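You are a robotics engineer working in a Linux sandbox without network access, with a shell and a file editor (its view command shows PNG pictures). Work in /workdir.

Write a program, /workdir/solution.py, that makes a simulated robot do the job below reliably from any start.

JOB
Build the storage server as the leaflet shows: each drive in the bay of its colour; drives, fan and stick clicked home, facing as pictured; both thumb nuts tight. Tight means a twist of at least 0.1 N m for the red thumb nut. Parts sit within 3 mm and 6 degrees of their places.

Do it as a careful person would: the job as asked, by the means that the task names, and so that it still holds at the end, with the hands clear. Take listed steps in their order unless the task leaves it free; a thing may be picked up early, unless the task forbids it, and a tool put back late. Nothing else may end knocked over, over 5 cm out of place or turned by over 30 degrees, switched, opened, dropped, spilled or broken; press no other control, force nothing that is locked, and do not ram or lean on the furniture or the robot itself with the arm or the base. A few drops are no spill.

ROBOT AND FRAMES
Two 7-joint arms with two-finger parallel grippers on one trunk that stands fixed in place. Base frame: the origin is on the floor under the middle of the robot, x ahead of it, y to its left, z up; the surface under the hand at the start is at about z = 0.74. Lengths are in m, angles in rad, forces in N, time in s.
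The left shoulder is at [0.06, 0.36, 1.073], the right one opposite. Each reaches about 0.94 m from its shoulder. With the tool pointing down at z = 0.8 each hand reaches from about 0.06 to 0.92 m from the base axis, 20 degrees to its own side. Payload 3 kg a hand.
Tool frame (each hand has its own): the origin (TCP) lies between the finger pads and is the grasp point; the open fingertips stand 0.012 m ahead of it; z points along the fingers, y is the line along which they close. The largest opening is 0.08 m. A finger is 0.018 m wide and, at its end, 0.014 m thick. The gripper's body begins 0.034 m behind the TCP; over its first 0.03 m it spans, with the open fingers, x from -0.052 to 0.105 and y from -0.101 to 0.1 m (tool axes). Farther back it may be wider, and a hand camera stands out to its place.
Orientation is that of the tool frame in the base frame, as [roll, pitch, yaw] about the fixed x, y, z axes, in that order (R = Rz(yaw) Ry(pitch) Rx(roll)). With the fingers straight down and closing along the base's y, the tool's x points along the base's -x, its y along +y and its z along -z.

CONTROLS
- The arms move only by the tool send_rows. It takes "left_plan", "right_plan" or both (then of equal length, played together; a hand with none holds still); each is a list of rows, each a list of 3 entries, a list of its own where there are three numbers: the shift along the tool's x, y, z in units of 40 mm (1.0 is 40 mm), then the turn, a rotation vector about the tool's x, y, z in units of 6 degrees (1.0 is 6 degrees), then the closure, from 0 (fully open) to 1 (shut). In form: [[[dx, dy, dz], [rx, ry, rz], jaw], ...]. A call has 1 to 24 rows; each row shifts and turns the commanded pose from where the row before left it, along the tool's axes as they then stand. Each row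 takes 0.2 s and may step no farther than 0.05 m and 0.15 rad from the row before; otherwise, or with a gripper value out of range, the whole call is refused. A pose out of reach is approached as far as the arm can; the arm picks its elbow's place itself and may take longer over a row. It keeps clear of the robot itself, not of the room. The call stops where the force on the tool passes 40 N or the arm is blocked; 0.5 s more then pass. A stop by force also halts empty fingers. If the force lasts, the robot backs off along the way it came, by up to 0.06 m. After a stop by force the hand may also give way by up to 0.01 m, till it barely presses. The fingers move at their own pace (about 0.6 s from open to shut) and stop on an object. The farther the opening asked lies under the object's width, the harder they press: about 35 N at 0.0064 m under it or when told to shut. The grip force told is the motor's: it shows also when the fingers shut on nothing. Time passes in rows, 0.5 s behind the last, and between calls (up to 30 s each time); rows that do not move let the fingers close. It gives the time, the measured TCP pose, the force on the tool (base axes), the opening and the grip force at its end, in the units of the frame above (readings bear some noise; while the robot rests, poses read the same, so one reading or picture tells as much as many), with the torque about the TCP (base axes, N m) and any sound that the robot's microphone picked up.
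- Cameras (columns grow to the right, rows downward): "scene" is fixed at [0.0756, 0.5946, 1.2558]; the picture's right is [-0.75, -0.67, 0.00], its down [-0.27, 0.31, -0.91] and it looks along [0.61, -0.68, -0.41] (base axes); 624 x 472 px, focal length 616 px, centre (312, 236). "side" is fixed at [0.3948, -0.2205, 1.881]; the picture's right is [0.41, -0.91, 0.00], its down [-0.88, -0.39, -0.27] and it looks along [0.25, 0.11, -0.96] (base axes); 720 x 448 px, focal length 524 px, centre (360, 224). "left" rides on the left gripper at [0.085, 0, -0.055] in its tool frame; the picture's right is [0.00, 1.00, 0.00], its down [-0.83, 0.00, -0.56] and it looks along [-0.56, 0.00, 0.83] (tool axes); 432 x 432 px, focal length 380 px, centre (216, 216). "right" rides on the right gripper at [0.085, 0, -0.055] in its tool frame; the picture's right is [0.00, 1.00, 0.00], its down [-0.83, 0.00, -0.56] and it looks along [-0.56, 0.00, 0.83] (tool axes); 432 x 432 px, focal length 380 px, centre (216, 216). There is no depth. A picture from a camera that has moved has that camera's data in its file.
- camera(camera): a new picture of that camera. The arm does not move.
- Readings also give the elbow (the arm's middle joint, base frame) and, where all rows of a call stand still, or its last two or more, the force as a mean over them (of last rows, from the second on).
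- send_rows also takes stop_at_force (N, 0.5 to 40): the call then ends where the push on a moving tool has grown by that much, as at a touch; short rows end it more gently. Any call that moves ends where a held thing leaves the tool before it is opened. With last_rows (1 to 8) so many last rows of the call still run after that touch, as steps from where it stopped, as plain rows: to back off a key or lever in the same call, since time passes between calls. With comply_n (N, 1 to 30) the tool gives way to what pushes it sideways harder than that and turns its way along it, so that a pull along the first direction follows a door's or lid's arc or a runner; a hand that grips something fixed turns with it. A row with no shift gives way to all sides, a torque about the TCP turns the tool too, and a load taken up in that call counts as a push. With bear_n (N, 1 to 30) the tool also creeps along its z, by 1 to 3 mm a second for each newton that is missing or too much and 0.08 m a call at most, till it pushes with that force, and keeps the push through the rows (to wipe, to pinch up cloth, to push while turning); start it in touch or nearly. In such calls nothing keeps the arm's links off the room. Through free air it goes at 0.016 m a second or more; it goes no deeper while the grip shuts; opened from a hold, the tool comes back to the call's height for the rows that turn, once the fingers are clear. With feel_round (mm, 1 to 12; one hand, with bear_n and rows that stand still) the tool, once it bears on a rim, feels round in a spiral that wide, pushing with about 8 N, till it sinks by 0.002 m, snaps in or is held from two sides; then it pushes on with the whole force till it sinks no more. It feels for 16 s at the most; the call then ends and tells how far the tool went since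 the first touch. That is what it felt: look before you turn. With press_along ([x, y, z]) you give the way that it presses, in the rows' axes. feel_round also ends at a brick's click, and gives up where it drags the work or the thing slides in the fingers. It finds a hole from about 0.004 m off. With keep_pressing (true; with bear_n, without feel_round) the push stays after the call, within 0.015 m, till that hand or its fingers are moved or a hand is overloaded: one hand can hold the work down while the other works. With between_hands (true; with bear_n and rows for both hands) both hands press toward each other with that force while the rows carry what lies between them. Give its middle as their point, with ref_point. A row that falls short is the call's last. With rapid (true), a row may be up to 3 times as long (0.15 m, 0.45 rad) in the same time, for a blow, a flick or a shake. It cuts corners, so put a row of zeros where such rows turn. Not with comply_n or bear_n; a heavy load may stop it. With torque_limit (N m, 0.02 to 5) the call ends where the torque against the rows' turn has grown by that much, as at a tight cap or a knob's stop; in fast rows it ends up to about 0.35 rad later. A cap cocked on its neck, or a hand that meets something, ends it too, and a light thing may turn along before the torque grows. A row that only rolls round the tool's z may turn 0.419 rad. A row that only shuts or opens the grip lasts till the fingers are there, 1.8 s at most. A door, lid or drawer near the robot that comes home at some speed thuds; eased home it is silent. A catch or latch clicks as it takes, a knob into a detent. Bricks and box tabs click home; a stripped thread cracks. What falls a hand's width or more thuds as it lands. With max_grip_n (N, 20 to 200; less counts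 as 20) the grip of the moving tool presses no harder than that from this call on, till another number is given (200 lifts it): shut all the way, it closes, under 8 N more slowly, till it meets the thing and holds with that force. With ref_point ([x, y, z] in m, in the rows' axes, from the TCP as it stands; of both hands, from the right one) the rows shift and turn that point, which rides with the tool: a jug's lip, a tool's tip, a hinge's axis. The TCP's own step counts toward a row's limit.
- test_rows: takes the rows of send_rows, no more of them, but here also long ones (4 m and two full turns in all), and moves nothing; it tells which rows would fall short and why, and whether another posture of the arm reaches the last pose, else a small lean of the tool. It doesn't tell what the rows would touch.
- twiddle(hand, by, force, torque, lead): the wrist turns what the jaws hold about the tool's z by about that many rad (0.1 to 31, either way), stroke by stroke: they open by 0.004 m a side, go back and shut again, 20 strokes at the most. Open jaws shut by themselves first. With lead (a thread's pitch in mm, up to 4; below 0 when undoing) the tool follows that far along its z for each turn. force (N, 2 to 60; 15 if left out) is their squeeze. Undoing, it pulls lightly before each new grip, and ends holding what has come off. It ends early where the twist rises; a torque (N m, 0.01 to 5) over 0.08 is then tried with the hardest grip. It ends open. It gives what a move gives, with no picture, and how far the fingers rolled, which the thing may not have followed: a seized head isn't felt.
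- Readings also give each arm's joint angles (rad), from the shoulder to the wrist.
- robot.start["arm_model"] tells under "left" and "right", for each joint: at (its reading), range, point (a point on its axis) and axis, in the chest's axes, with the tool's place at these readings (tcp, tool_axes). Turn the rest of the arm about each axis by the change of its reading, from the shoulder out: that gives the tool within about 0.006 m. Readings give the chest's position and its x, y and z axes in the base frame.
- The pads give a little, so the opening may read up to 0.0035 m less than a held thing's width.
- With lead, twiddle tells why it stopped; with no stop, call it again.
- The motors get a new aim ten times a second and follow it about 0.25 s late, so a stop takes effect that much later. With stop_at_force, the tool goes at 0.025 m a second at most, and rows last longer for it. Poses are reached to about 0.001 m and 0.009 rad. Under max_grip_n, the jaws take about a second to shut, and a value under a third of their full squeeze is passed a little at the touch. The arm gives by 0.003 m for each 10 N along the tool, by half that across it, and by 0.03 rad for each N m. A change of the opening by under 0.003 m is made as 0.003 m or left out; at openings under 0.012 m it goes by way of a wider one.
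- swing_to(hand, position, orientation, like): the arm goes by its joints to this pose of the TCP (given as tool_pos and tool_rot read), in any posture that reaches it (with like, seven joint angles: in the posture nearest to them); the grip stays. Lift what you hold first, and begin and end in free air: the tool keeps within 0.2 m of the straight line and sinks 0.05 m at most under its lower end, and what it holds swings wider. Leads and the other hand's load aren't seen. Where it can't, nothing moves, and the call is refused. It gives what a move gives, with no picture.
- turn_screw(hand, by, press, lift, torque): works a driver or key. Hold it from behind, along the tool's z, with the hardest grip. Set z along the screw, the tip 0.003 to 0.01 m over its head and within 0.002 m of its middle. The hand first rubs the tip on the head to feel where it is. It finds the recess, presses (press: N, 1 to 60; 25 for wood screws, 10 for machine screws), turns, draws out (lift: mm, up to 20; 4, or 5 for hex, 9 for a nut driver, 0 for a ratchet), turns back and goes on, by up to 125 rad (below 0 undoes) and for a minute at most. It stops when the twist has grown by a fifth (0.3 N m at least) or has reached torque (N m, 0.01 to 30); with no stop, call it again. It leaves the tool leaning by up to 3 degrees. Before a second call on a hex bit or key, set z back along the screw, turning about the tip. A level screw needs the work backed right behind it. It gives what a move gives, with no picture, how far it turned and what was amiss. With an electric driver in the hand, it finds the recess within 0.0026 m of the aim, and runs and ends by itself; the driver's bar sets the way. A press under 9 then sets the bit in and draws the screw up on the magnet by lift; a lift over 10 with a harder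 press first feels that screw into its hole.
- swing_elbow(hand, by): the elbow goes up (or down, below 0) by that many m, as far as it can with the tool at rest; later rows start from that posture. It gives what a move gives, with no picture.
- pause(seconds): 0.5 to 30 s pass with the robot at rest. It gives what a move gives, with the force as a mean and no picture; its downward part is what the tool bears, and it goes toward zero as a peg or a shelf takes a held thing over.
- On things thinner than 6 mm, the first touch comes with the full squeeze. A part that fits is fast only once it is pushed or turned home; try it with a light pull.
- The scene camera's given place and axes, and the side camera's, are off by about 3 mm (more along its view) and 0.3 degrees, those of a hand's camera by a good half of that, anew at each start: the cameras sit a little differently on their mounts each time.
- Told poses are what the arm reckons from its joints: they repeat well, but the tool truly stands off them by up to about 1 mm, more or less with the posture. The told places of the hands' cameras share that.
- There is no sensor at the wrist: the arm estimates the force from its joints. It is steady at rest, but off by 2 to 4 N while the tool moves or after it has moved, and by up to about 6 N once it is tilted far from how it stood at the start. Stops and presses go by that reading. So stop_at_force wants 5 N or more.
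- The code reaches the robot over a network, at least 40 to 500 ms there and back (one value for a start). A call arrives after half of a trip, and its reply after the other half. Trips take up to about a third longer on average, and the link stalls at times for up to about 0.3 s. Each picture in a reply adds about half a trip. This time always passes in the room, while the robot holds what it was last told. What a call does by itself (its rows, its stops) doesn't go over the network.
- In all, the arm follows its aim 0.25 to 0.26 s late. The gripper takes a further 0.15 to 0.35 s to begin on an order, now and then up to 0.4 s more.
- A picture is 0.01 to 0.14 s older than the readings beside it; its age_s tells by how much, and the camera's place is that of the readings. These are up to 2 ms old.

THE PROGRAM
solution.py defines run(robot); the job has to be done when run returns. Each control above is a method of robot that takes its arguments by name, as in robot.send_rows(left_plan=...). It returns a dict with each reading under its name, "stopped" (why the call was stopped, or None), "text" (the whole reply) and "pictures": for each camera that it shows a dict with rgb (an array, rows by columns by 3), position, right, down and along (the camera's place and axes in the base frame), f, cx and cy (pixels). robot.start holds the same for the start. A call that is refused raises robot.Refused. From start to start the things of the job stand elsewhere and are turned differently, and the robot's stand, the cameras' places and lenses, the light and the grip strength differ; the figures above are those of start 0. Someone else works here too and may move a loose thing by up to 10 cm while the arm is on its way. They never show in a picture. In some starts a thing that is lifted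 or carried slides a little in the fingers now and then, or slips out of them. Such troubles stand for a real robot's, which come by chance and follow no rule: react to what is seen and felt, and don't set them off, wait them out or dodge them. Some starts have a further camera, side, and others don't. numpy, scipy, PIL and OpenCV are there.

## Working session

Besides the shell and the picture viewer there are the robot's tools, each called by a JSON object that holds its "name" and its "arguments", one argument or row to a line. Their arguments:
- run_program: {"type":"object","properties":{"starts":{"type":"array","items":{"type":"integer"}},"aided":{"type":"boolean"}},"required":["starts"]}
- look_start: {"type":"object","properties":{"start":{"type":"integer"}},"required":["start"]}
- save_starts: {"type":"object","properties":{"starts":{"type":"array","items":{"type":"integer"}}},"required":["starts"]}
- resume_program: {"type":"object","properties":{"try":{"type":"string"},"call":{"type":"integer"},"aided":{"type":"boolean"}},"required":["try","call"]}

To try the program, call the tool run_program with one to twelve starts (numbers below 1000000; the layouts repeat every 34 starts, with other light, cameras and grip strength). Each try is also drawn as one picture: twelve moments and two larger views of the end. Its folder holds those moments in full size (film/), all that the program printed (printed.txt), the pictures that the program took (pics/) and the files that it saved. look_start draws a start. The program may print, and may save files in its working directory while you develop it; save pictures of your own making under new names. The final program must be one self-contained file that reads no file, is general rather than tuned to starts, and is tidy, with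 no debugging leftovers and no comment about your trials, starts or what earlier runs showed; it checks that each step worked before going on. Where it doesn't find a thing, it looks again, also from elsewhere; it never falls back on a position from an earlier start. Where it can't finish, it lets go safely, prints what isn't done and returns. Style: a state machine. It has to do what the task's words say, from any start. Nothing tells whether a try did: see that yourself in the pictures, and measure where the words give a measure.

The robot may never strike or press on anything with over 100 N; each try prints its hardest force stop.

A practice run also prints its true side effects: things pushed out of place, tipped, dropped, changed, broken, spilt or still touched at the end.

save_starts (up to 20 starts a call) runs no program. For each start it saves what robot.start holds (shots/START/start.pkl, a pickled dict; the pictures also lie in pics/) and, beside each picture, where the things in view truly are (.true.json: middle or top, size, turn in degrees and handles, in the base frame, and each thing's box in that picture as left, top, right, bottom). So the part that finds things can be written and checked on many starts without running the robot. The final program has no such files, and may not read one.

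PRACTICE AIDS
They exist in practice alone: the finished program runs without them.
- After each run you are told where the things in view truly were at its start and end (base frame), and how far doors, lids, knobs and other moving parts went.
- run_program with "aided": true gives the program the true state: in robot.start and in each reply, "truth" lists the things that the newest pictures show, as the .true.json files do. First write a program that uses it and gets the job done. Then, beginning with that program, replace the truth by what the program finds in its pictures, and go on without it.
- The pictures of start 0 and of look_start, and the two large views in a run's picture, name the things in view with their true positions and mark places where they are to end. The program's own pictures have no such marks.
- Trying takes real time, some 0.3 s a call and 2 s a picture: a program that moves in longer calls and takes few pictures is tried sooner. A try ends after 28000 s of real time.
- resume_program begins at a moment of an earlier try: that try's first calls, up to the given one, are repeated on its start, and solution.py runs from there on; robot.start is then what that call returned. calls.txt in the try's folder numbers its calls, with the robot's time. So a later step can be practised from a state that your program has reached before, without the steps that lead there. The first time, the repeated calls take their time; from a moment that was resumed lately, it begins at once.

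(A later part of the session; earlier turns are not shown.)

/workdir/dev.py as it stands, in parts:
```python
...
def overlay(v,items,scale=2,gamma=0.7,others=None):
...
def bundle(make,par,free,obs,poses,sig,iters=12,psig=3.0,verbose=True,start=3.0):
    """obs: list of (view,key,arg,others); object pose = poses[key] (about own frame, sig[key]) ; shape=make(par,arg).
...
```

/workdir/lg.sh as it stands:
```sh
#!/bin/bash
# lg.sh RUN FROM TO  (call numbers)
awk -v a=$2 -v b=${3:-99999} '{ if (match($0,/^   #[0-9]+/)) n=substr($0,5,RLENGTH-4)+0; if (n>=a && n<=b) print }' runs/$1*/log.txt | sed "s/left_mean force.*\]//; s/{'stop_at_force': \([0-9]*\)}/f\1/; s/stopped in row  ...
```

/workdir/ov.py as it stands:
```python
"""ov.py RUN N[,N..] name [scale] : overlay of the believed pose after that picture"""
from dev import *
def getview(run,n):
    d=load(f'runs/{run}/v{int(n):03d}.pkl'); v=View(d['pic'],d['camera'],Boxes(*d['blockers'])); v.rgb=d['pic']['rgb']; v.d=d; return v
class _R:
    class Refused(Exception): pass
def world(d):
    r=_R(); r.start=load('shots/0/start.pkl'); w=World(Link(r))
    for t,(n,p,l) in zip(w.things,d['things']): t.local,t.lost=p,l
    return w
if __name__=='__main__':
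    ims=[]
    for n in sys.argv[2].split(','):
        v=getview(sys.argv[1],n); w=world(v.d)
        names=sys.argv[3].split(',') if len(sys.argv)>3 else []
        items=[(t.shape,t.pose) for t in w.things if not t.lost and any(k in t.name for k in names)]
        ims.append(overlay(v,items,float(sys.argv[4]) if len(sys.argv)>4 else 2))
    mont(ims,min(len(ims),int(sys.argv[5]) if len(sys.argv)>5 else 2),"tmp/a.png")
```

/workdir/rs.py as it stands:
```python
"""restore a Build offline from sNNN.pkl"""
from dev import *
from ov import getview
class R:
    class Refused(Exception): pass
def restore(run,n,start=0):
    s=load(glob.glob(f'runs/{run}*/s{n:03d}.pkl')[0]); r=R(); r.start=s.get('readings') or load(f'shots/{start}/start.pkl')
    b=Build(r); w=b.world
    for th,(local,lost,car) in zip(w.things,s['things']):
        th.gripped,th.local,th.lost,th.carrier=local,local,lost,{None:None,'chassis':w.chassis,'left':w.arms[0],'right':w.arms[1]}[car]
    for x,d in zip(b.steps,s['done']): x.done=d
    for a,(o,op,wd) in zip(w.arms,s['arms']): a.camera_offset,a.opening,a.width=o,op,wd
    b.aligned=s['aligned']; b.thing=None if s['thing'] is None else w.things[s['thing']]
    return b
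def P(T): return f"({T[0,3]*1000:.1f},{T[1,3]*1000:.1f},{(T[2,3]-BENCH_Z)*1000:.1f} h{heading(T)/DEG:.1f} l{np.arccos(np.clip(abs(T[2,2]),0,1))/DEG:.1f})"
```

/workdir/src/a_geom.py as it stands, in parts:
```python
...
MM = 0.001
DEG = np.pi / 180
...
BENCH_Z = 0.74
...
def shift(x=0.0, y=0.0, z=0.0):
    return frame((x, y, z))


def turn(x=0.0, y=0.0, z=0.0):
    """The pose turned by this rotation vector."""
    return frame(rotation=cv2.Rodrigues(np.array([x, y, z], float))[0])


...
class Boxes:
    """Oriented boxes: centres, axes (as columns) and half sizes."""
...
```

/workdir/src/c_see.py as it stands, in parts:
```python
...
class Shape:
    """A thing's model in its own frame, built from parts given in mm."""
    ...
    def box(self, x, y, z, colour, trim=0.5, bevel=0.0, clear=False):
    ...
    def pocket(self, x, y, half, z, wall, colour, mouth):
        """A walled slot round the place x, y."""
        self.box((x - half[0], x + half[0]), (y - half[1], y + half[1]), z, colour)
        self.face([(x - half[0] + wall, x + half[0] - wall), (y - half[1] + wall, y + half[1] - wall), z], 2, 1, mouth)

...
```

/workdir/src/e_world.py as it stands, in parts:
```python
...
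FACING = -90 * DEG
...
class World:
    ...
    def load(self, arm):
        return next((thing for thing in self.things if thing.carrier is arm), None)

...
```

```bash
cd /workdir && ./lg.sh 025 197 500 500 | grep -E "STOP|heard|TROUBLE|plan|twiddle|END|f9 |f34|f40|Error|feel" | sed "s/'press_along.*\]}//" | cut -c1-400 | head -70
```

```text
 #202 t678 l 5 f9 p[710.8 350.6 91.6] F[-1.6 0.3 0.1] gap5.2/44 STOP5
 plan dust filter seat left cost0.04 tool(711.3,349.8,89.4 h179.7 l0.0) goal(668.4,4.0,28.8 h-89.9 l0.0) 0.1s
 #217 t716 l 16 f9 p[645.5 4.6 123.1] F[-0.9 -0.6 -1.7] gap6.0/44 STOP16
 #218 t726 l 2 {'bear_n': 12, 'feel_round': 4,  p[642.5 3.7 118.4] F[-1.7 -0.1 -0.8] gap6.0/44 the left tool went since the first touch: [-0.003, -0.0005, -0.0044] | stopped in row 2 (left hand): it sank and bears again, or is held from two sides; the commanded pose is now the measured one
 plan side panel seat right cost0.07 tool(683.0,-440.5,101.6 h-90.0 l3.3) goal(721.4,-80.8,28.6 h-89.9 l0.1) 0.1s
 #233 t771 r 15 f9 p[722.9 -149.4 128.5] F[1. 0.1 1.2] gap2.3/44 STOP15
 #234 t788 r 2 {'bear_n': 12, 'feel_round': 4,  p[720.8 -154.6 128.1] F[4.5 2.3 6.5] gap3.0/44 the right tool went since the first touch: [-0.0022, -0.0051, 0.0]
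TROUBLE the side panel did not go in
 plan side panel seat right cost0.00 tool(720.5,-154.6,267.3 h-85.4 l0.6) goal(722.8,-78.6,29.0 h-89.8 l0.2) 0.0s
 #240 t806 r 15 f9 p[723.9 -150.5 127.7] F[0.5 1. 0.6] gap2.3/44 STOP15
 plan side panel seat right cost0.06 tool(636.9,-441.9,101.5 h-89.8 l1.3) goal(616.6,-78.9,28.9 h-89.7 l0.3) 0.1s
 #254 t844 r 15 f9 p[618. -150.3 134.8] F[-1.2 0. 0.1] gap2.3/44 STOP13
 #255 t861 r 2 {'bear_n': 12, 'feel_round': 4,  p[614. -153.3 134. ] F[3.9 0.8 6.6] gap2.3/44 the right tool went since the first touch: [-0.0037, -0.0022, -0.0004]
TROUBLE the side panel did not go in
 plan side panel seat right cost0.00 tool(613.2,-152.8,267.9 h-87.5 l0.5) goal(616.9,-79.3,29.4 h-89.7 l0.3) 0.1s
 #261 t878 r 15 f9 p[616.6 -150.6 134.4] F[-1. 0.2 0.9] gap2.3/44 STOP12
 #262 t896 r 2 {'bear_n': 12, 'feel_round': 4,  p[616.5 -153.5 134.1] F[1.1 4.7 6.6] gap2.5/44 the right tool went since the first touch: [-0.0012, -0.0031, 0.0]
TROUBLE the side panel did not go in
 plan side panel seat right cost0.00 tool(616.0,-155.0,267.0 h-86.0 l0.0) goal(616.2,-79.0,29.3 h-89.9 l0.4) 0.1s
 #268 t913 r 15 f9 p[617.1 -150.7 134. ] F[-0.2 1. 2.2] gap2.3/44 STOP12
 #269 t930 r 2 {'bear_n': 12, 'feel_round': 4,  p[616. -155.6 133.8] F[0.6 6.5 6.2] gap2.5/44 the right tool went since the first touch: [-0.0018, -0.0048, 0.0]
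TROUBLE the side panel did not go in
 plan side panel seat right cost0.00 tool(616.0,-156.6,268.3 h-86.4 l1.3) goal(616.3,-79.2,29.5 h-89.9 l0.4) 0.1s
 #275 t948 r 15 f9 p[617. -152.1 133.6] F[-0.6 1. -0.9] gap2.3/44 STOP13
 #276 t965 r 2 {'bear_n': 12, 'feel_round': 4,  p[612.9 -154.4 133.2] F[5.3 -0.5 5.5] gap2.3/44 the right tool went since the first touch: [-0.0044, -0.0023, -0.0003]
TROUBLE the side panel did not go in
 plan side panel seat right cost0.00 tool(612.6,-154.6,267.9 h-88.2 l2.0) goal(616.1,-79.3,29.3 h-89.8 l0.4) 0.1s
 #282 t982 r 15 f9 p[614.9 -152.1 133.3] F[1.1 -0.1 0.3] gap2.2/44 STOP13
 #283 t1000 r 2 {'bear_n': 12, 'feel_round': 4,  p[611. -156.4 133. ] F[4.1 -0.3 5.1] gap2.3/44 the right tool went since the first touch: [-0.0043, -0.0044, -0.0002]
TROUBLE the side panel did not go in
END done=7 real 488s cpu 8s sim 1000s
```

```bash
cd /workdir && export OMP_NUM_THREADS=1 OPENBLAS_NUM_THREADS=1 && ./lg.sh 025 222 256 170 | grep -v "^ #[0-9]* t[0-9]* [lr] [0-9]* p" | head -36; python - <<'E'
from rs import *
for n in (224,226,230,232,237,239,245,247,251,253,258):
    try: d=load(f'runs/025_start9/v{n}.pkl')
    except: continue
    print(n,P(d['tool']),[(t['centre'],t['yaw'],t.get('tilt'),t['foot_top_z']) for t in d['truth'] if 'panel' in t['name']])
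E
```

```text
 refine panel rack 0.64 (661.9,-369.0,-0.2 h-90.1 l0.1) d[-0. 2.2 -2.3][-0. 0.1 -0. ] 0.1s
 locate side panel True (685.9,-369.0,3.8 h-90.1 l0.1) d[-0.2 -2.7 -1.2][-3.3 0.5 -0.2] 0.2s
 #224 t745 r 8 f10 p[685.3 -441.7 140.4] F[-0.6 -0.9 2. ] gap23.0/0 
 refine panel rack 0.58 (659.2,-369.9,2.7 h-90.1 l0.0) d[0.9 -2.7 2.8][0. -0.1 0. ] 0.1s
 locate side panel True (683.2,-369.9,6.7 h-90.1 l0.0) d[0.9 -2.7 2.8][0. -0.1 0. ] 0.2s
 #226 t749 r 6 f10 p[683.9 -441.7 102. ] F[0.9 1.3 1.7] gap23.0/0 
PLACE side panel
 gauge side panel 0.75 (722.9,-82.2,174.7 h-90.6 l0.0) d[1.7 0.8 -0.7][-0. -0.4 -0.5] 0.0s
 refine chassis 0.53 (670.1,-79.0,0.6 h-89.8 l0.1) d[-1.9 1.7 -0.2][0.2 0.1 0.2] 0.2s
 #231 t766 r 13 f8 p[722.9 -150.5 147.3] F[0.2 1. -0.4] gap2.3/44 
 gauge side panel 0.86 (722.5,-81.3,50.3 h-89.7 l0.0) d[1. -0.1 -0.7][0.1 -0.6 0.1] 0.0s
 refine chassis 0.57 (669.8,-78.7,0.9 h-89.8 l0.2) d[-0.3 -0.3 0.3][0.1 0.2 0. ] 0.1s
 #233 t771 r 15 f9 p[722.9 -149.4 128.5] F[1. 0.1 1.2] gap2.3/44 STOP15
 #234 t788 r 2 {'bear_n': 12, 'feel_round': 4, 'press_along': [0.036991558411180805, 0.005588796720828255, 0.9992999499437221]} p[720.8 -154.6 128.1] F[4.5 2.3 6.5] gap3.
TROUBLE the side panel did not go in
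RECOVER side panel
CHOOSE 
 plan side panel seat right cost0.00 tool(720.5,-154.6,267.3 h-85.4 l0.6) goal(722.8,-78.6,29.0 h-89.8 l0.2) 0.0s
PLACE side panel
 gauge side panel 0.71 (723.3,-79.2,174.2 h-90.2 l0.6) d[1.1 0.9 -1.3][0.3 -1.2 -0.3] 0.0s
 refine chassis 0.55 (669.9,-78.7,1.0 h-89.7 l0.2) d[0.1 0.2 0.2][-0. -0.1 0.1] 0.2s
 #238 t801 r 13 f8 p[722.6 -150.4 146.6] F[-0.8 0.3 1. ] gap2.3/44 
 gauge side panel 0.86 (721.2,-75.7,53.5 h-89.3 l1.7) d[-2.3 -1.2 2.3][-0.3 1.8 0.4] 0.0s
 refine chassis 0.59 (669.6,-78.5,1.0 h-89.7 l0.3) d[-0.2 -0.3 -0.1][0. 0.1 -0. ] 0.1s
 #240 t806 r 15 f9 p[723.9 -150.5 127.7] F[0.5 1. 0.6] gap2.3/44 STOP15
CHECK side panel
CHOOSE 
 plan side panel seat right cost0.06 tool(636.9,-441.9,101.5 h-89.8 l1.3) goal(616.6,-78.9,28.9 h-89.7 l0.3) 0.1s
PICK side panel
 refine panel rack 0.7 (660.0,-371.3,7.5 h-90.0 l0.1) d[1.4 0.7 4.9][0. -0.1 0.1] 0.1s
 locate side panel True (636.0,-371.3,11.5 h-90.0 l0.1) d[0.9 -2.8 6.4][-1.3 0.2 -0.2] 0.2s
 #245 t819 r 6 f10 p[635.7 -443.4 148.2] F[1. 0.1 0.8] gap23.4/0 
 refine panel rack 0.64 (659.4,-371.7,9.5 h-90.0 l0.2) d[0.4 -0.6 1.9][0.1 -0. 0. ] 0.1s
 locate side panel True (635.4,-371.7,13.4 h-90.0 l0.2) d[0.5 -0.6 1.9][0.1 -0. 0. ] 0.1s
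 #247 t823 r 6 f10 p[635.6 -443.5 108.6] F[0.7 0.8 1.7] gap23.4/0 
PLACE side panel
230 (722.1,-152.9,271.1 h-90.1 l0.0) [([0.636, -0.37, 0.795], -90.0, 1, [0.744, 0.846]), ([0.722, -0.08, 0.964], -90.0, 0, [0.913, 1.016])]
232 (722.9,-150.6,147.6 h-89.2 l0.0) [([0.636, -0.37, 0.795], -90.0, 1, [0.744, 0.846]), ([0.722, -0.078, 0.841], -89.0, 0, [0.789, 0.892])]
237 (722.3,-148.9,271.8 h-89.5 l0.8) [([0.636, -0.37, 0.795], -90.0, 1, [0.744, 0.846]), ([0.722, -0.074, 0.97], -89.0, 4, [0.912, 1.028])]
239 (722.2,-150.0,147.1 h-88.9 l2.2) [([0.636, -0.37, 0.795], -90.0, 1, [0.744, 0.846]), ([0.721, -0.074, 0.847], -89.0, 6, [0.787, 0.908])]
251 (615.6,-151.5,272.5 h-89.2 l0.4) [([0.615, -0.077, 0.959], -89.0, 1, [0.907, 1.012]), ([0.723, -0.075, 0.827], -90.0, 5, [0.768, 0.886])]
253 (615.9,-151.5,146.9 h-89.6 l0.4) [([0.616, -0.077, 0.834], -90.0, 1, [0.782, 0.886]), ([0.723, -0.075, 0.827], -90.0, 5, [0.768, 0.886])]
258 (616.7,-150.4,271.4 h-89.9 l1.5) [([0.617, -0.073, 0.964], -90.0, 5, [0.905, 1.023]), ([0.722, -0.075, 0.827], -90.0, 5, [0.768, 0.886])]
```

```bash
cd /workdir && export OMP_NUM_THREADS=1 OPENBLAS_NUM_THREADS=1 && cat > t28.py <<'E'
from ov import *
def make(p,arg):
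    s=Shape()
    s.box((-p['L'],p['L']),(-p['W'],p['W']),(0,p['T']),'light')
    for y in (-p['Y'],p['Y']): s.pocket(0,y,(p['l'],p['w']),(p['T'],p['H']),p['wall'],'any','any')
    return s
par=dict(L=119,W=49,T=4,Y=24,l=103.5,w=4.8,H=20,wall=2.8)
obs=[];poses={};sig={}
for run,ns in (('025_start9',(223,225,244,246)),('023_start9',(214,216,234,236)),('022_start9',(167,169,171))):
    for n in ns:
        v=getview(run,n); k=(run,n)
        poses[k]=shift(0.660,-0.370,BENCH_Z)@turn(z=FACING); sig[k]=np.array([1.5*MM,1.5*MM,0.7*MM,0.1*DEG,0.1*DEG,0.15*DEG])
        obs.append((v,(k,),0,Boxes()))
p,P,d=bundle(make,par,list(par),obs,poses,sig,iters=14,start=5)
for k in d: print(k,d[k][:3]*1000)
v=obs[3][0]; im=overlay(v,[(make(p,0),P[obs[3][1][0]])],3)[150:700,100:1000]
v=obs[8][0]; im2=overlay(v,[(make(p,0),P[obs[8][1][0]])],5)[900:1350,1200:2100]
cv2.imwrite('tmp/a.png',np.r_[im,im2])
E
python t28.py
```

```text
share 0.677 rms 0.39
L=120.92±0.17  W=50.39±0.08  T=1.95±0.25  Y=25.14±0.04  l=104.29±0.14  w=4.94±0.02  H=20.53±0.24  wall=3.36±0.04
('025_start9', 223) [-1.61  0.39  0.85]
('025_start9', 225) [-1.21 -0.19  1.06]
('025_start9', 244) [-1.54  0.61  0.49]
('025_start9', 246) [-1.62  0.45  1.03]
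('023_start9', 214) [-1.13  0.16  1.16]
('023_start9', 216) [-1.39 -0.01  1.31]
('023_start9', 234) [-1.52  0.76  0.65]
('023_start9', 236) [-1.68  0.44  1.01]
('022_start9', 167) [ 0.51  0.67 -0.94]
('022_start9', 169) [-1.21  0.67 -0.79]
('022_start9', 171) [ 0.75 -2.19 -0.07]
```

View /workdir/tmp/a.png

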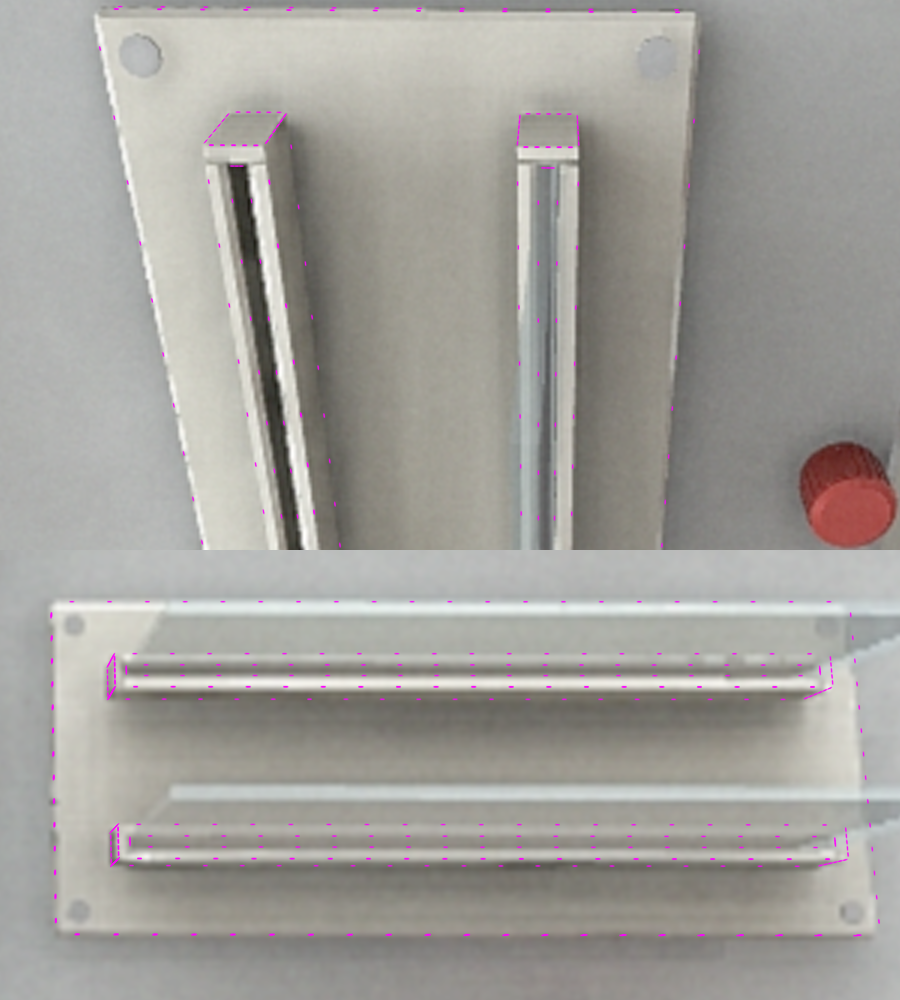

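```bash
cd /workdir; ls; wc -l src/*.py; cat mk.py; cat ed.py; cat lg.sh
```

```text
base.py
dev.py
dev_shape.py
ed.py
ex1.py
ex2.py
ex3.py
ex4.py
ex5.py
ex6.py
ex7.py
h1.py
lay.py
lg.sh
meas.py
mk.py
mont.py
ov.py
pics
pk.py
rs.py
runs
shots
solution.py
src
start0
t1.py
t10.py
t11.py
t12.py
t13.py
t14.py
t15.py
t16.py
t17.py
t18.py
t19.py
t2.py
t20.py
t21.py
t22.py
t23.py
t24.py
t25.py
t26.py
t27.py
t28.py
t3.py
t4.py
t5.py
t6.py
t7.py
t8.py
t9.py
tmp
tp.sh
tplan.py
  129 src/a_geom.py
  192 src/b_arm.py
  359 src/c_see.py
  157 src/d_shapes.py
  232 src/e_world.py
  244 src/f_plan.py
  347 src/g_job.py
   91 src/z_dev.py
 1751 total
"""mk.py [final] [stop=EXPR] [resume=DIR:N] [hook=FILE]"""
import sys,glob,pickle
a=dict(x.split('=',1) if '=' in x else (x,1) for x in sys.argv[1:])
src=''.join(open(f).read() for f in sorted(glob.glob('/workdir/src/[a-y]_*.py')))
if 'final' not in a:
    src+=open('/workdir/src/z_dev.py').read()
    src+=f"STOP = {'lambda b, s: '+a['stop'] if 'stop' in a else None}\n"
    src+=f"CAP = {a.get('cap',800)}\n"
    r=None
    if 'resume' in a:
        d,n=a['resume'].split(':'); r=pickle.load(open(f'/workdir/runs/{d}/s{int(n):03d}.pkl','rb')); r['n']=int(n)
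        if 'hook' in a: r['hook']=open(a['hook']).read()
        r=pickle.dumps(r)
    src+=f"RESUME = {r!r}\n"
compile(src,'s','exec'); open('/workdir/solution.py','w').write(src); print(len(src.split('\n')),'lines')
"""tiny exact-replace helper"""
def ed(name,*pairs):
    import glob
    p=glob.glob(f'/workdir/src/{name}_*.py')[0]; s=open(p).read()
    for a,b in zip(pairs[::2],pairs[1::2]):
        assert s.count(a)==1,(s.count(a),a)
        s=s.replace(a,b)
    open(p,'w').write(s)
def cut(name,start,end,new):
    import glob
    p=glob.glob(f'/workdir/src/{name}_*.py')[0]; s=open(p).read()
    assert s.count(start)==1,(s.count(start),start)
    i=s.index(start); j=s.index(end,i+len(start)) if end else len(s)
    open(p,'w').write(s[:i]+new+s[j:])
#!/bin/bash
# lg.sh RUN FROM TO  (call numbers)
awk -v a=$2 -v b=${3:-99999} '{ if (match($0,/^   #[0-9]+/)) n=substr($0,5,RLENGTH-4)+0; if (n>=a && n<=b) print }' runs/$1*/log.txt | sed "s/left_mean force.*\]//; s/{'stop_at_force': \([0-9]*\)}/f\1/; s/stopped in row \([0-9]*\) ([a-z]* hand): the force on the tool ch[a-z]* by/STOP\1/; s/|\? \?stops so far: [0-9]*, the hardest at [0-9]* N//; s/ as much as was asked.*got//; s/  */ /g; s/\[ /[/g" | grep -v "picture [lr]" | cut -c1-${4:-170}
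```

```bash
cd /workdir; cat src/a_geom.py src/b_arm.py
```

```text
import enum
import itertools
from collections import namedtuple

import cv2
import numpy as np
from scipy.spatial.transform import Rotation

MM = 0.001
DEG = np.pi / 180
UP = np.array([0.0, 0.0, 1.0])
BENCH_Z = 0.74
SIDES = ("left", "right")


# ---------------------------------------------------------------- geometry

def frame(position=(0, 0, 0), rotation=None):
    pose = np.eye(4)
    pose[:3, 3] = position
    if rotation is not None:
        pose[:3, :3] = rotation
    return pose


def shift(x=0.0, y=0.0, z=0.0):
    return frame((x, y, z))


def turn(x=0.0, y=0.0, z=0.0):
    """The pose turned by this rotation vector."""
    return frame(rotation=cv2.Rodrigues(np.array([x, y, z], float))[0])


def inverse(pose):
    return frame(-pose[:3, :3].T @ pose[:3, 3], pose[:3, :3].T)


def place(pose, points):
    return np.asarray(points) @ pose[:3, :3].T + pose[:3, 3]


def unit(vectors):
    return vectors / (np.linalg.norm(vectors, axis=-1, keepdims=True) + 1e-12)


def rotation_vector(pose):
    return Rotation.from_matrix(pose[:3, :3]).as_rotvec()


def twist(step):
    return shift(*step[:3]) @ turn(*step[3:])


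def untwist(pose):
    return np.r_[pose[:3, 3], rotation_vector(pose)]


def apart(a, b):
    """Distance and angle between two poses."""
    step = untwist(inverse(a) @ b)
    return np.linalg.norm(step[:3]), np.linalg.norm(step[3:])


def heading(pose):
    return np.arctan2(pose[1, 0], pose[0, 0])


def wrapped(angle):
    return (angle + np.pi) % (2 * np.pi) - np.pi


class Boxes:
    """Oriented boxes: centres, axes (as columns) and half sizes."""

    def __init__(self, centre=(), axes=(), half=()):
        self.centre = np.reshape(centre, (-1, 3))
        self.axes = np.reshape(axes, (-1, 3, 3))
        self.half = np.reshape(half, (-1, 3))

    @classmethod
    def spanning(cls, spans):
        """Boxes from their x, y and z spans in mm."""
        spans = np.reshape(spans, (-1, 3, 2)) * MM
        return cls(spans.mean(2), [np.eye(3)] * len(spans), np.ptp(spans, axis=2) / 2)

    @classmethod
    def joined(cls, groups):
        groups = [cls(), *groups]
        return cls(*(np.concatenate([getattr(g, key) for g in groups]) for key in ("centre", "axes", "half")))

    def at(self, pose):
        return Boxes(place(pose, self.centre), pose[:3, :3] @ self.axes, self.half)

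    def grown(self, by):
        return Boxes(self.centre, self.axes, np.maximum(self.half + by, 0.1 * MM))

    def corners(self):
        signs = np.array(list(itertools.product((-1, 1), repeat=3)))
        return self.centre[:, None] + np.einsum("bij,bkj->bki", self.axes, signs * self.half[:, None])

    def distance(self, points):
        """Distance from each point to the nearest box."""
        local = np.einsum("bji,pbj->pbi", self.axes, np.asarray(points)[:, None] - self.centre)
        return np.linalg.norm(np.maximum(np.abs(local) - self.half, 0), axis=2).min(1, initial=1.0)

    def hit(self, eye, rays):
        """After how many of its own lengths each ray from the eye meets a box."""
        start = np.float32(np.einsum("bji,bj->ib", self.axes, eye - self.centre))[..., None]
        slope = 1 / (np.float32(self.axes.transpose(2, 0, 1)) @ np.float32(rays.T) + 1e-12)
        middle, half = -start * slope, np.float32(self.half.T)[..., None] * np.abs(slope)
        enter, leave = (middle - half).max(0), (middle + half).min(0)
        return np.where((enter < leave) & (leave > 0), enter, np.inf).min(0, initial=np.inf)

    def gap(self, other):
        """A lower bound of the distance to other boxes, by separating axes; below 0 they overlap."""
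        offset = other.centre[None] - self.centre[:, None]
        radii = np.linalg.norm(self.half, axis=1)[:, None] + np.linalg.norm(other.half, axis=1)
        i, j = np.nonzero(np.linalg.norm(offset, axis=2) - radii < 0.05)
        if not len(i):
            return 0.05
        a, b = self.axes[i].transpose(0, 2, 1), other.axes[j].transpose(0, 2, 1)
        crossed = np.cross(a[:, :, None], b[:, None]).reshape(-1, 9, 3)
        ways = unit(np.concatenate([a, b, crossed, offset[i, j, None]], axis=1))
        reach = (np.abs(ways @ self.axes[i]) @ self.half[i, :, None]
                 + np.abs(ways @ other.axes[j]) @ other.half[j, :, None])
        gaps = (np.abs(ways @ offset[i, j, :, None]) - reach)[..., 0]
        gaps[np.linalg.norm(ways, axis=2) < 0.5] = -1
        return min(0.05, gaps.max(1).min())


# ---------------------------------------------------------------- the arms

class Trouble(Exception):
    """A step did not work out."""


DOWN = turn(y=np.pi)
CAMERA = shift(0.085, 0, -0.055) @ frame(rotation=np.transpose([[0, 1, 0], [-0.8267, 0, -0.5627], [-0.5627, 0, 0.8267]]))
FULL_OPENING = 0.08
FINGERTIP = 0.012


def finger_boxes(opening):
    inner = opening / 2 / MM
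    steps = ((9.3, 14.5, -6, 12), (9.5, 17.3, -9, -6), (10, 19.7, -13, -9), (10, 22.6, -18, -13), (10.5, 26.5, -34, -18))
    return Boxes.spanning([[(-half, half), (sign * inner, sign * (inner + thick)), (back, front)]
                           for sign in (-1, 1) for half, thick, back, front in steps])


PALM = Boxes.spanning([[(-22, 22), (-103, 103), (-50, -34)], [(-31, 31), (-103, 103), (-110, -50)],
                       [(-52, -30), (-16, 16), (-83, -45)], [(78, 108), (-16, 16), (-85, -48)],
                       [(30, 90), (-16, 16), (-100, -68)], [(-44, 44), (-44, 44), (-290, -110)]])


def rod(start, end, radius):
    along = unit(end - start)
    across = unit(np.cross(along, UP + 1e-3))
    axes = np.transpose([along, across, np.cross(along, across)])
    return Boxes((start + end) / 2, axes, [np.linalg.norm(end - start) / 2 + radius, radius, radius])


class Chain:
    """Kinematics of one arm, for many poses at once."""

    def __init__(self, model, chest, side):
        self.rest = np.array(model["at"])
        self.low, self.high = np.transpose(model["range"]) + [[0.08], [-0.08]]
        self.low[3] = 0.75
        self.points = place(chest, model["point"])
        self.axes = unit(np.array(model["axis"])) @ chest[:3, :3].T
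        self.tool = chest @ frame(model["tcp"], Rotation.from_matrix(np.transpose(model["tool_axes"])).as_matrix())
        self.sign = 1 if side == "right" else -1

    def forward(self, joints):
        """Tool poses, joint points and joint axes."""
        moved = np.tile(np.eye(4), (len(joints), 1, 1))
        points, axes = [], []
        for point, axis, angle in zip(self.points, self.axes, (joints - self.rest).T):
            points.append(moved[:, :3, :3] @ point + moved[:, :3, 3])
            axes.append(moved[:, :3, :3] @ axis)
            step = np.tile(np.eye(4), (len(joints), 1, 1))
            step[:, :3, :3] = Rotation.from_rotvec(angle[:, None] * axis).as_matrix()
            step[:, :3, 3] = point - step[:, :3, :3] @ point
            moved = moved @ step
        return moved @ self.tool, np.stack(points, 1), np.stack(axes, 1)

    def bearing(self, pose):
        wrist = place(pose, [0, 0, -0.207]) - self.points[0]
        return np.arctan2(wrist[1], wrist[0])

    def split(self, pose):
        """Position, lean from straight down, and spin counted within the last joint's range."""
        axis = np.cross(-UP, pose[:3, 2])
        lean = unit(axis) * np.arctan2(np.linalg.norm(axis), -pose[2, 2])
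        middle = self.bearing(pose) + self.sign * np.pi / 4
        spin = middle + wrapped(heading(turn(*-lean) @ pose @ DOWN) - middle)
        return np.r_[pose[:3, 3], lean[:2], spin]

    def between(self, start, goal, step):
        """Poses from start to goal, turning the way round that the wrist can."""
        a, b = self.split(start), self.split(goal)
        angle = np.linalg.norm(b[3:5] - a[3:5]) + abs(b[5] - a[5])
        count = int(max(np.linalg.norm(b[:3] - a[:3]) / step, angle / min(3.5 * step, 0.14))) + 1
        return [shift(*c[:3]) @ turn(*c[3:5]) @ turn(z=c[5]) @ DOWN for c in np.linspace(a, b, count + 1)[1:]]

    def solve(self, poses):
        """Joint angles with the elbow up, and a strain that is infinite for poses out of reach."""
        goals = np.array(poses)
        bearing = np.array([self.bearing(pose) for pose in poses])
        spin = np.array([self.split(pose)[5] for pose in poses])
        joints = np.tile([0, 0.4, 0, 1.6, 0, 1.0, 0], (len(goals), 1))
        joints[:, 0], joints[:, 6] = self.sign * bearing, self.sign * (bearing - spin)
        for gain in [0.3] * 14 + [0.0] * 6:
            joints = np.clip(joints, self.low, self.high)
            tools, points, axes = self.forward(joints)
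            error = np.c_[goals[:, :3, 3] - tools[:, :3, 3],
                          0.2 * Rotation.from_matrix(goals[:, :3, :3] @ tools[:, :3, :3].transpose(0, 2, 1)).as_rotvec()]
            slope = np.concatenate([np.cross(axes, tools[:, None, :3, 3] - points), 0.2 * axes], axis=2)
            pull = -gain * joints * [0, 0, 1, 0, 0.3, 0, 0]
            rest = error - np.einsum("njk,nj->nk", slope, pull)
            solved = np.linalg.solve(slope.transpose(0, 2, 1) @ slope + 2e-4 * np.eye(6), rest[..., None])
            joints = joints + np.clip(pull + (slope @ solved)[..., 0], -0.4, 0.4)
        room = np.minimum(joints - self.low, self.high - joints)
        strain = np.exp(-np.maximum(room, 0) / 0.25).sum(1)
        return joints, np.where(np.linalg.norm(error, axis=1) < 1.5 * MM, strain, np.inf)

    def links(self, joints):
        """Boxes round the upper arm, forearm and wrist, for each set of joint angles."""
        tools, points, _ = self.forward(joints)
        return [Boxes.joined([rod(p[1], p[3], 0.065), rod(p[3], p[4], 0.055), rod(p[4], place(tool, [0, 0, -0.207]), 0.045)])
                for tool, p in zip(tools, points)]


class Link:
    """The robot and its newest readings."""

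    def __init__(self, robot):
        self.robot = robot
        self.readings = dict(robot.start)
        self.sounds = ""

    def call(self, control, **arguments):
        try:
            reply = getattr(self.robot, control)(**arguments)
        except self.robot.Refused as refusal:
            raise Trouble(f"{control} was refused: {refusal}") from refusal
        self.readings.update(reply)
        self.sounds += reply["text"]
        return reply


class Arm:
    """One arm: its readings, its room in space and its plain moves."""

    def __init__(self, link, side):
        self.link, self.side = link, side
        start = link.readings
        chest = frame(start["chest position"], np.transpose(start["chest axes"]))
        self.chain = Chain(start["arm_model"][side], chest, side)
        self.opening = min(self.gap, FULL_OPENING)
        self.camera_offset = None
        self.exact = None
        self.width = 0.0

    def reading(self, name):
        return np.array(self.link.readings[f"{self.side}_{name}"], float)

    @property
    def pose(self):
        """The tool's pose: as the newest picture tells it, which is the finer measure, until the arm moves."""
        if self.exact is not None:
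            return self.exact
        return frame(self.reading("tool_pos"), Rotation.from_euler("xyz", self.reading("tool_rot")).as_matrix())

    @property
    def gap(self):
        return float(self.reading("finger_gap"))

    @property
    def force(self):
        return self.reading("force")

    def hand(self, opening=None):
        """Boxes round the hand, in the tool frame."""
        return Boxes.joined([PALM, finger_boxes(self.gap if opening is None else opening)])

    def body(self):
        return Boxes.joined([self.hand().at(self.pose), *self.chain.links(self.reading("joint angles")[None])])

    def send(self, steps, **options):
        """Sends steps given in the tool frame, and returns the reply."""
        closure = float(np.clip(1 - self.opening / FULL_OPENING, 0, 1))
        rows = [[(step[:3] / 0.04).tolist(), (step[3:] / (6 * DEG)).tolist(), closure] for step in map(untwist, steps)]
        self.exact = None
        return self.link.call("send_rows", **{f"{self.side}_plan": rows}, **options)

    def follow(self, poses, **options):
        """Runs through the poses, and returns why it was stopped, if it was."""
        steps = [inverse(a) @ b for a, b in zip([self.pose, *poses], poses)]
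        for first in range(0, len(steps), 24):
            stopped = self.send(steps[first:first + 24], **options)["stopped"]
            if stopped:
                return stopped
            if apart(self.pose, poses[:first + 24][-1])[0] > 0.02:
                return "out of reach"
        return None

    def glide(self, goal, step=0.02, **options):
        return self.follow(self.chain.between(self.pose, goal, step), **options)

    def settle(self, goal, within=0.4 * MM):
        """Takes out what is left of the way to the goal."""
        for _ in range(3):
            distance, angle = apart(self.pose, goal)
            if distance + 0.1 * angle < within or self.glide(goal, 0.005):
                return

    def set_opening(self, opening, **options):
        self.opening = opening
        return self.send([np.eye(4)] * 2, **options)
```

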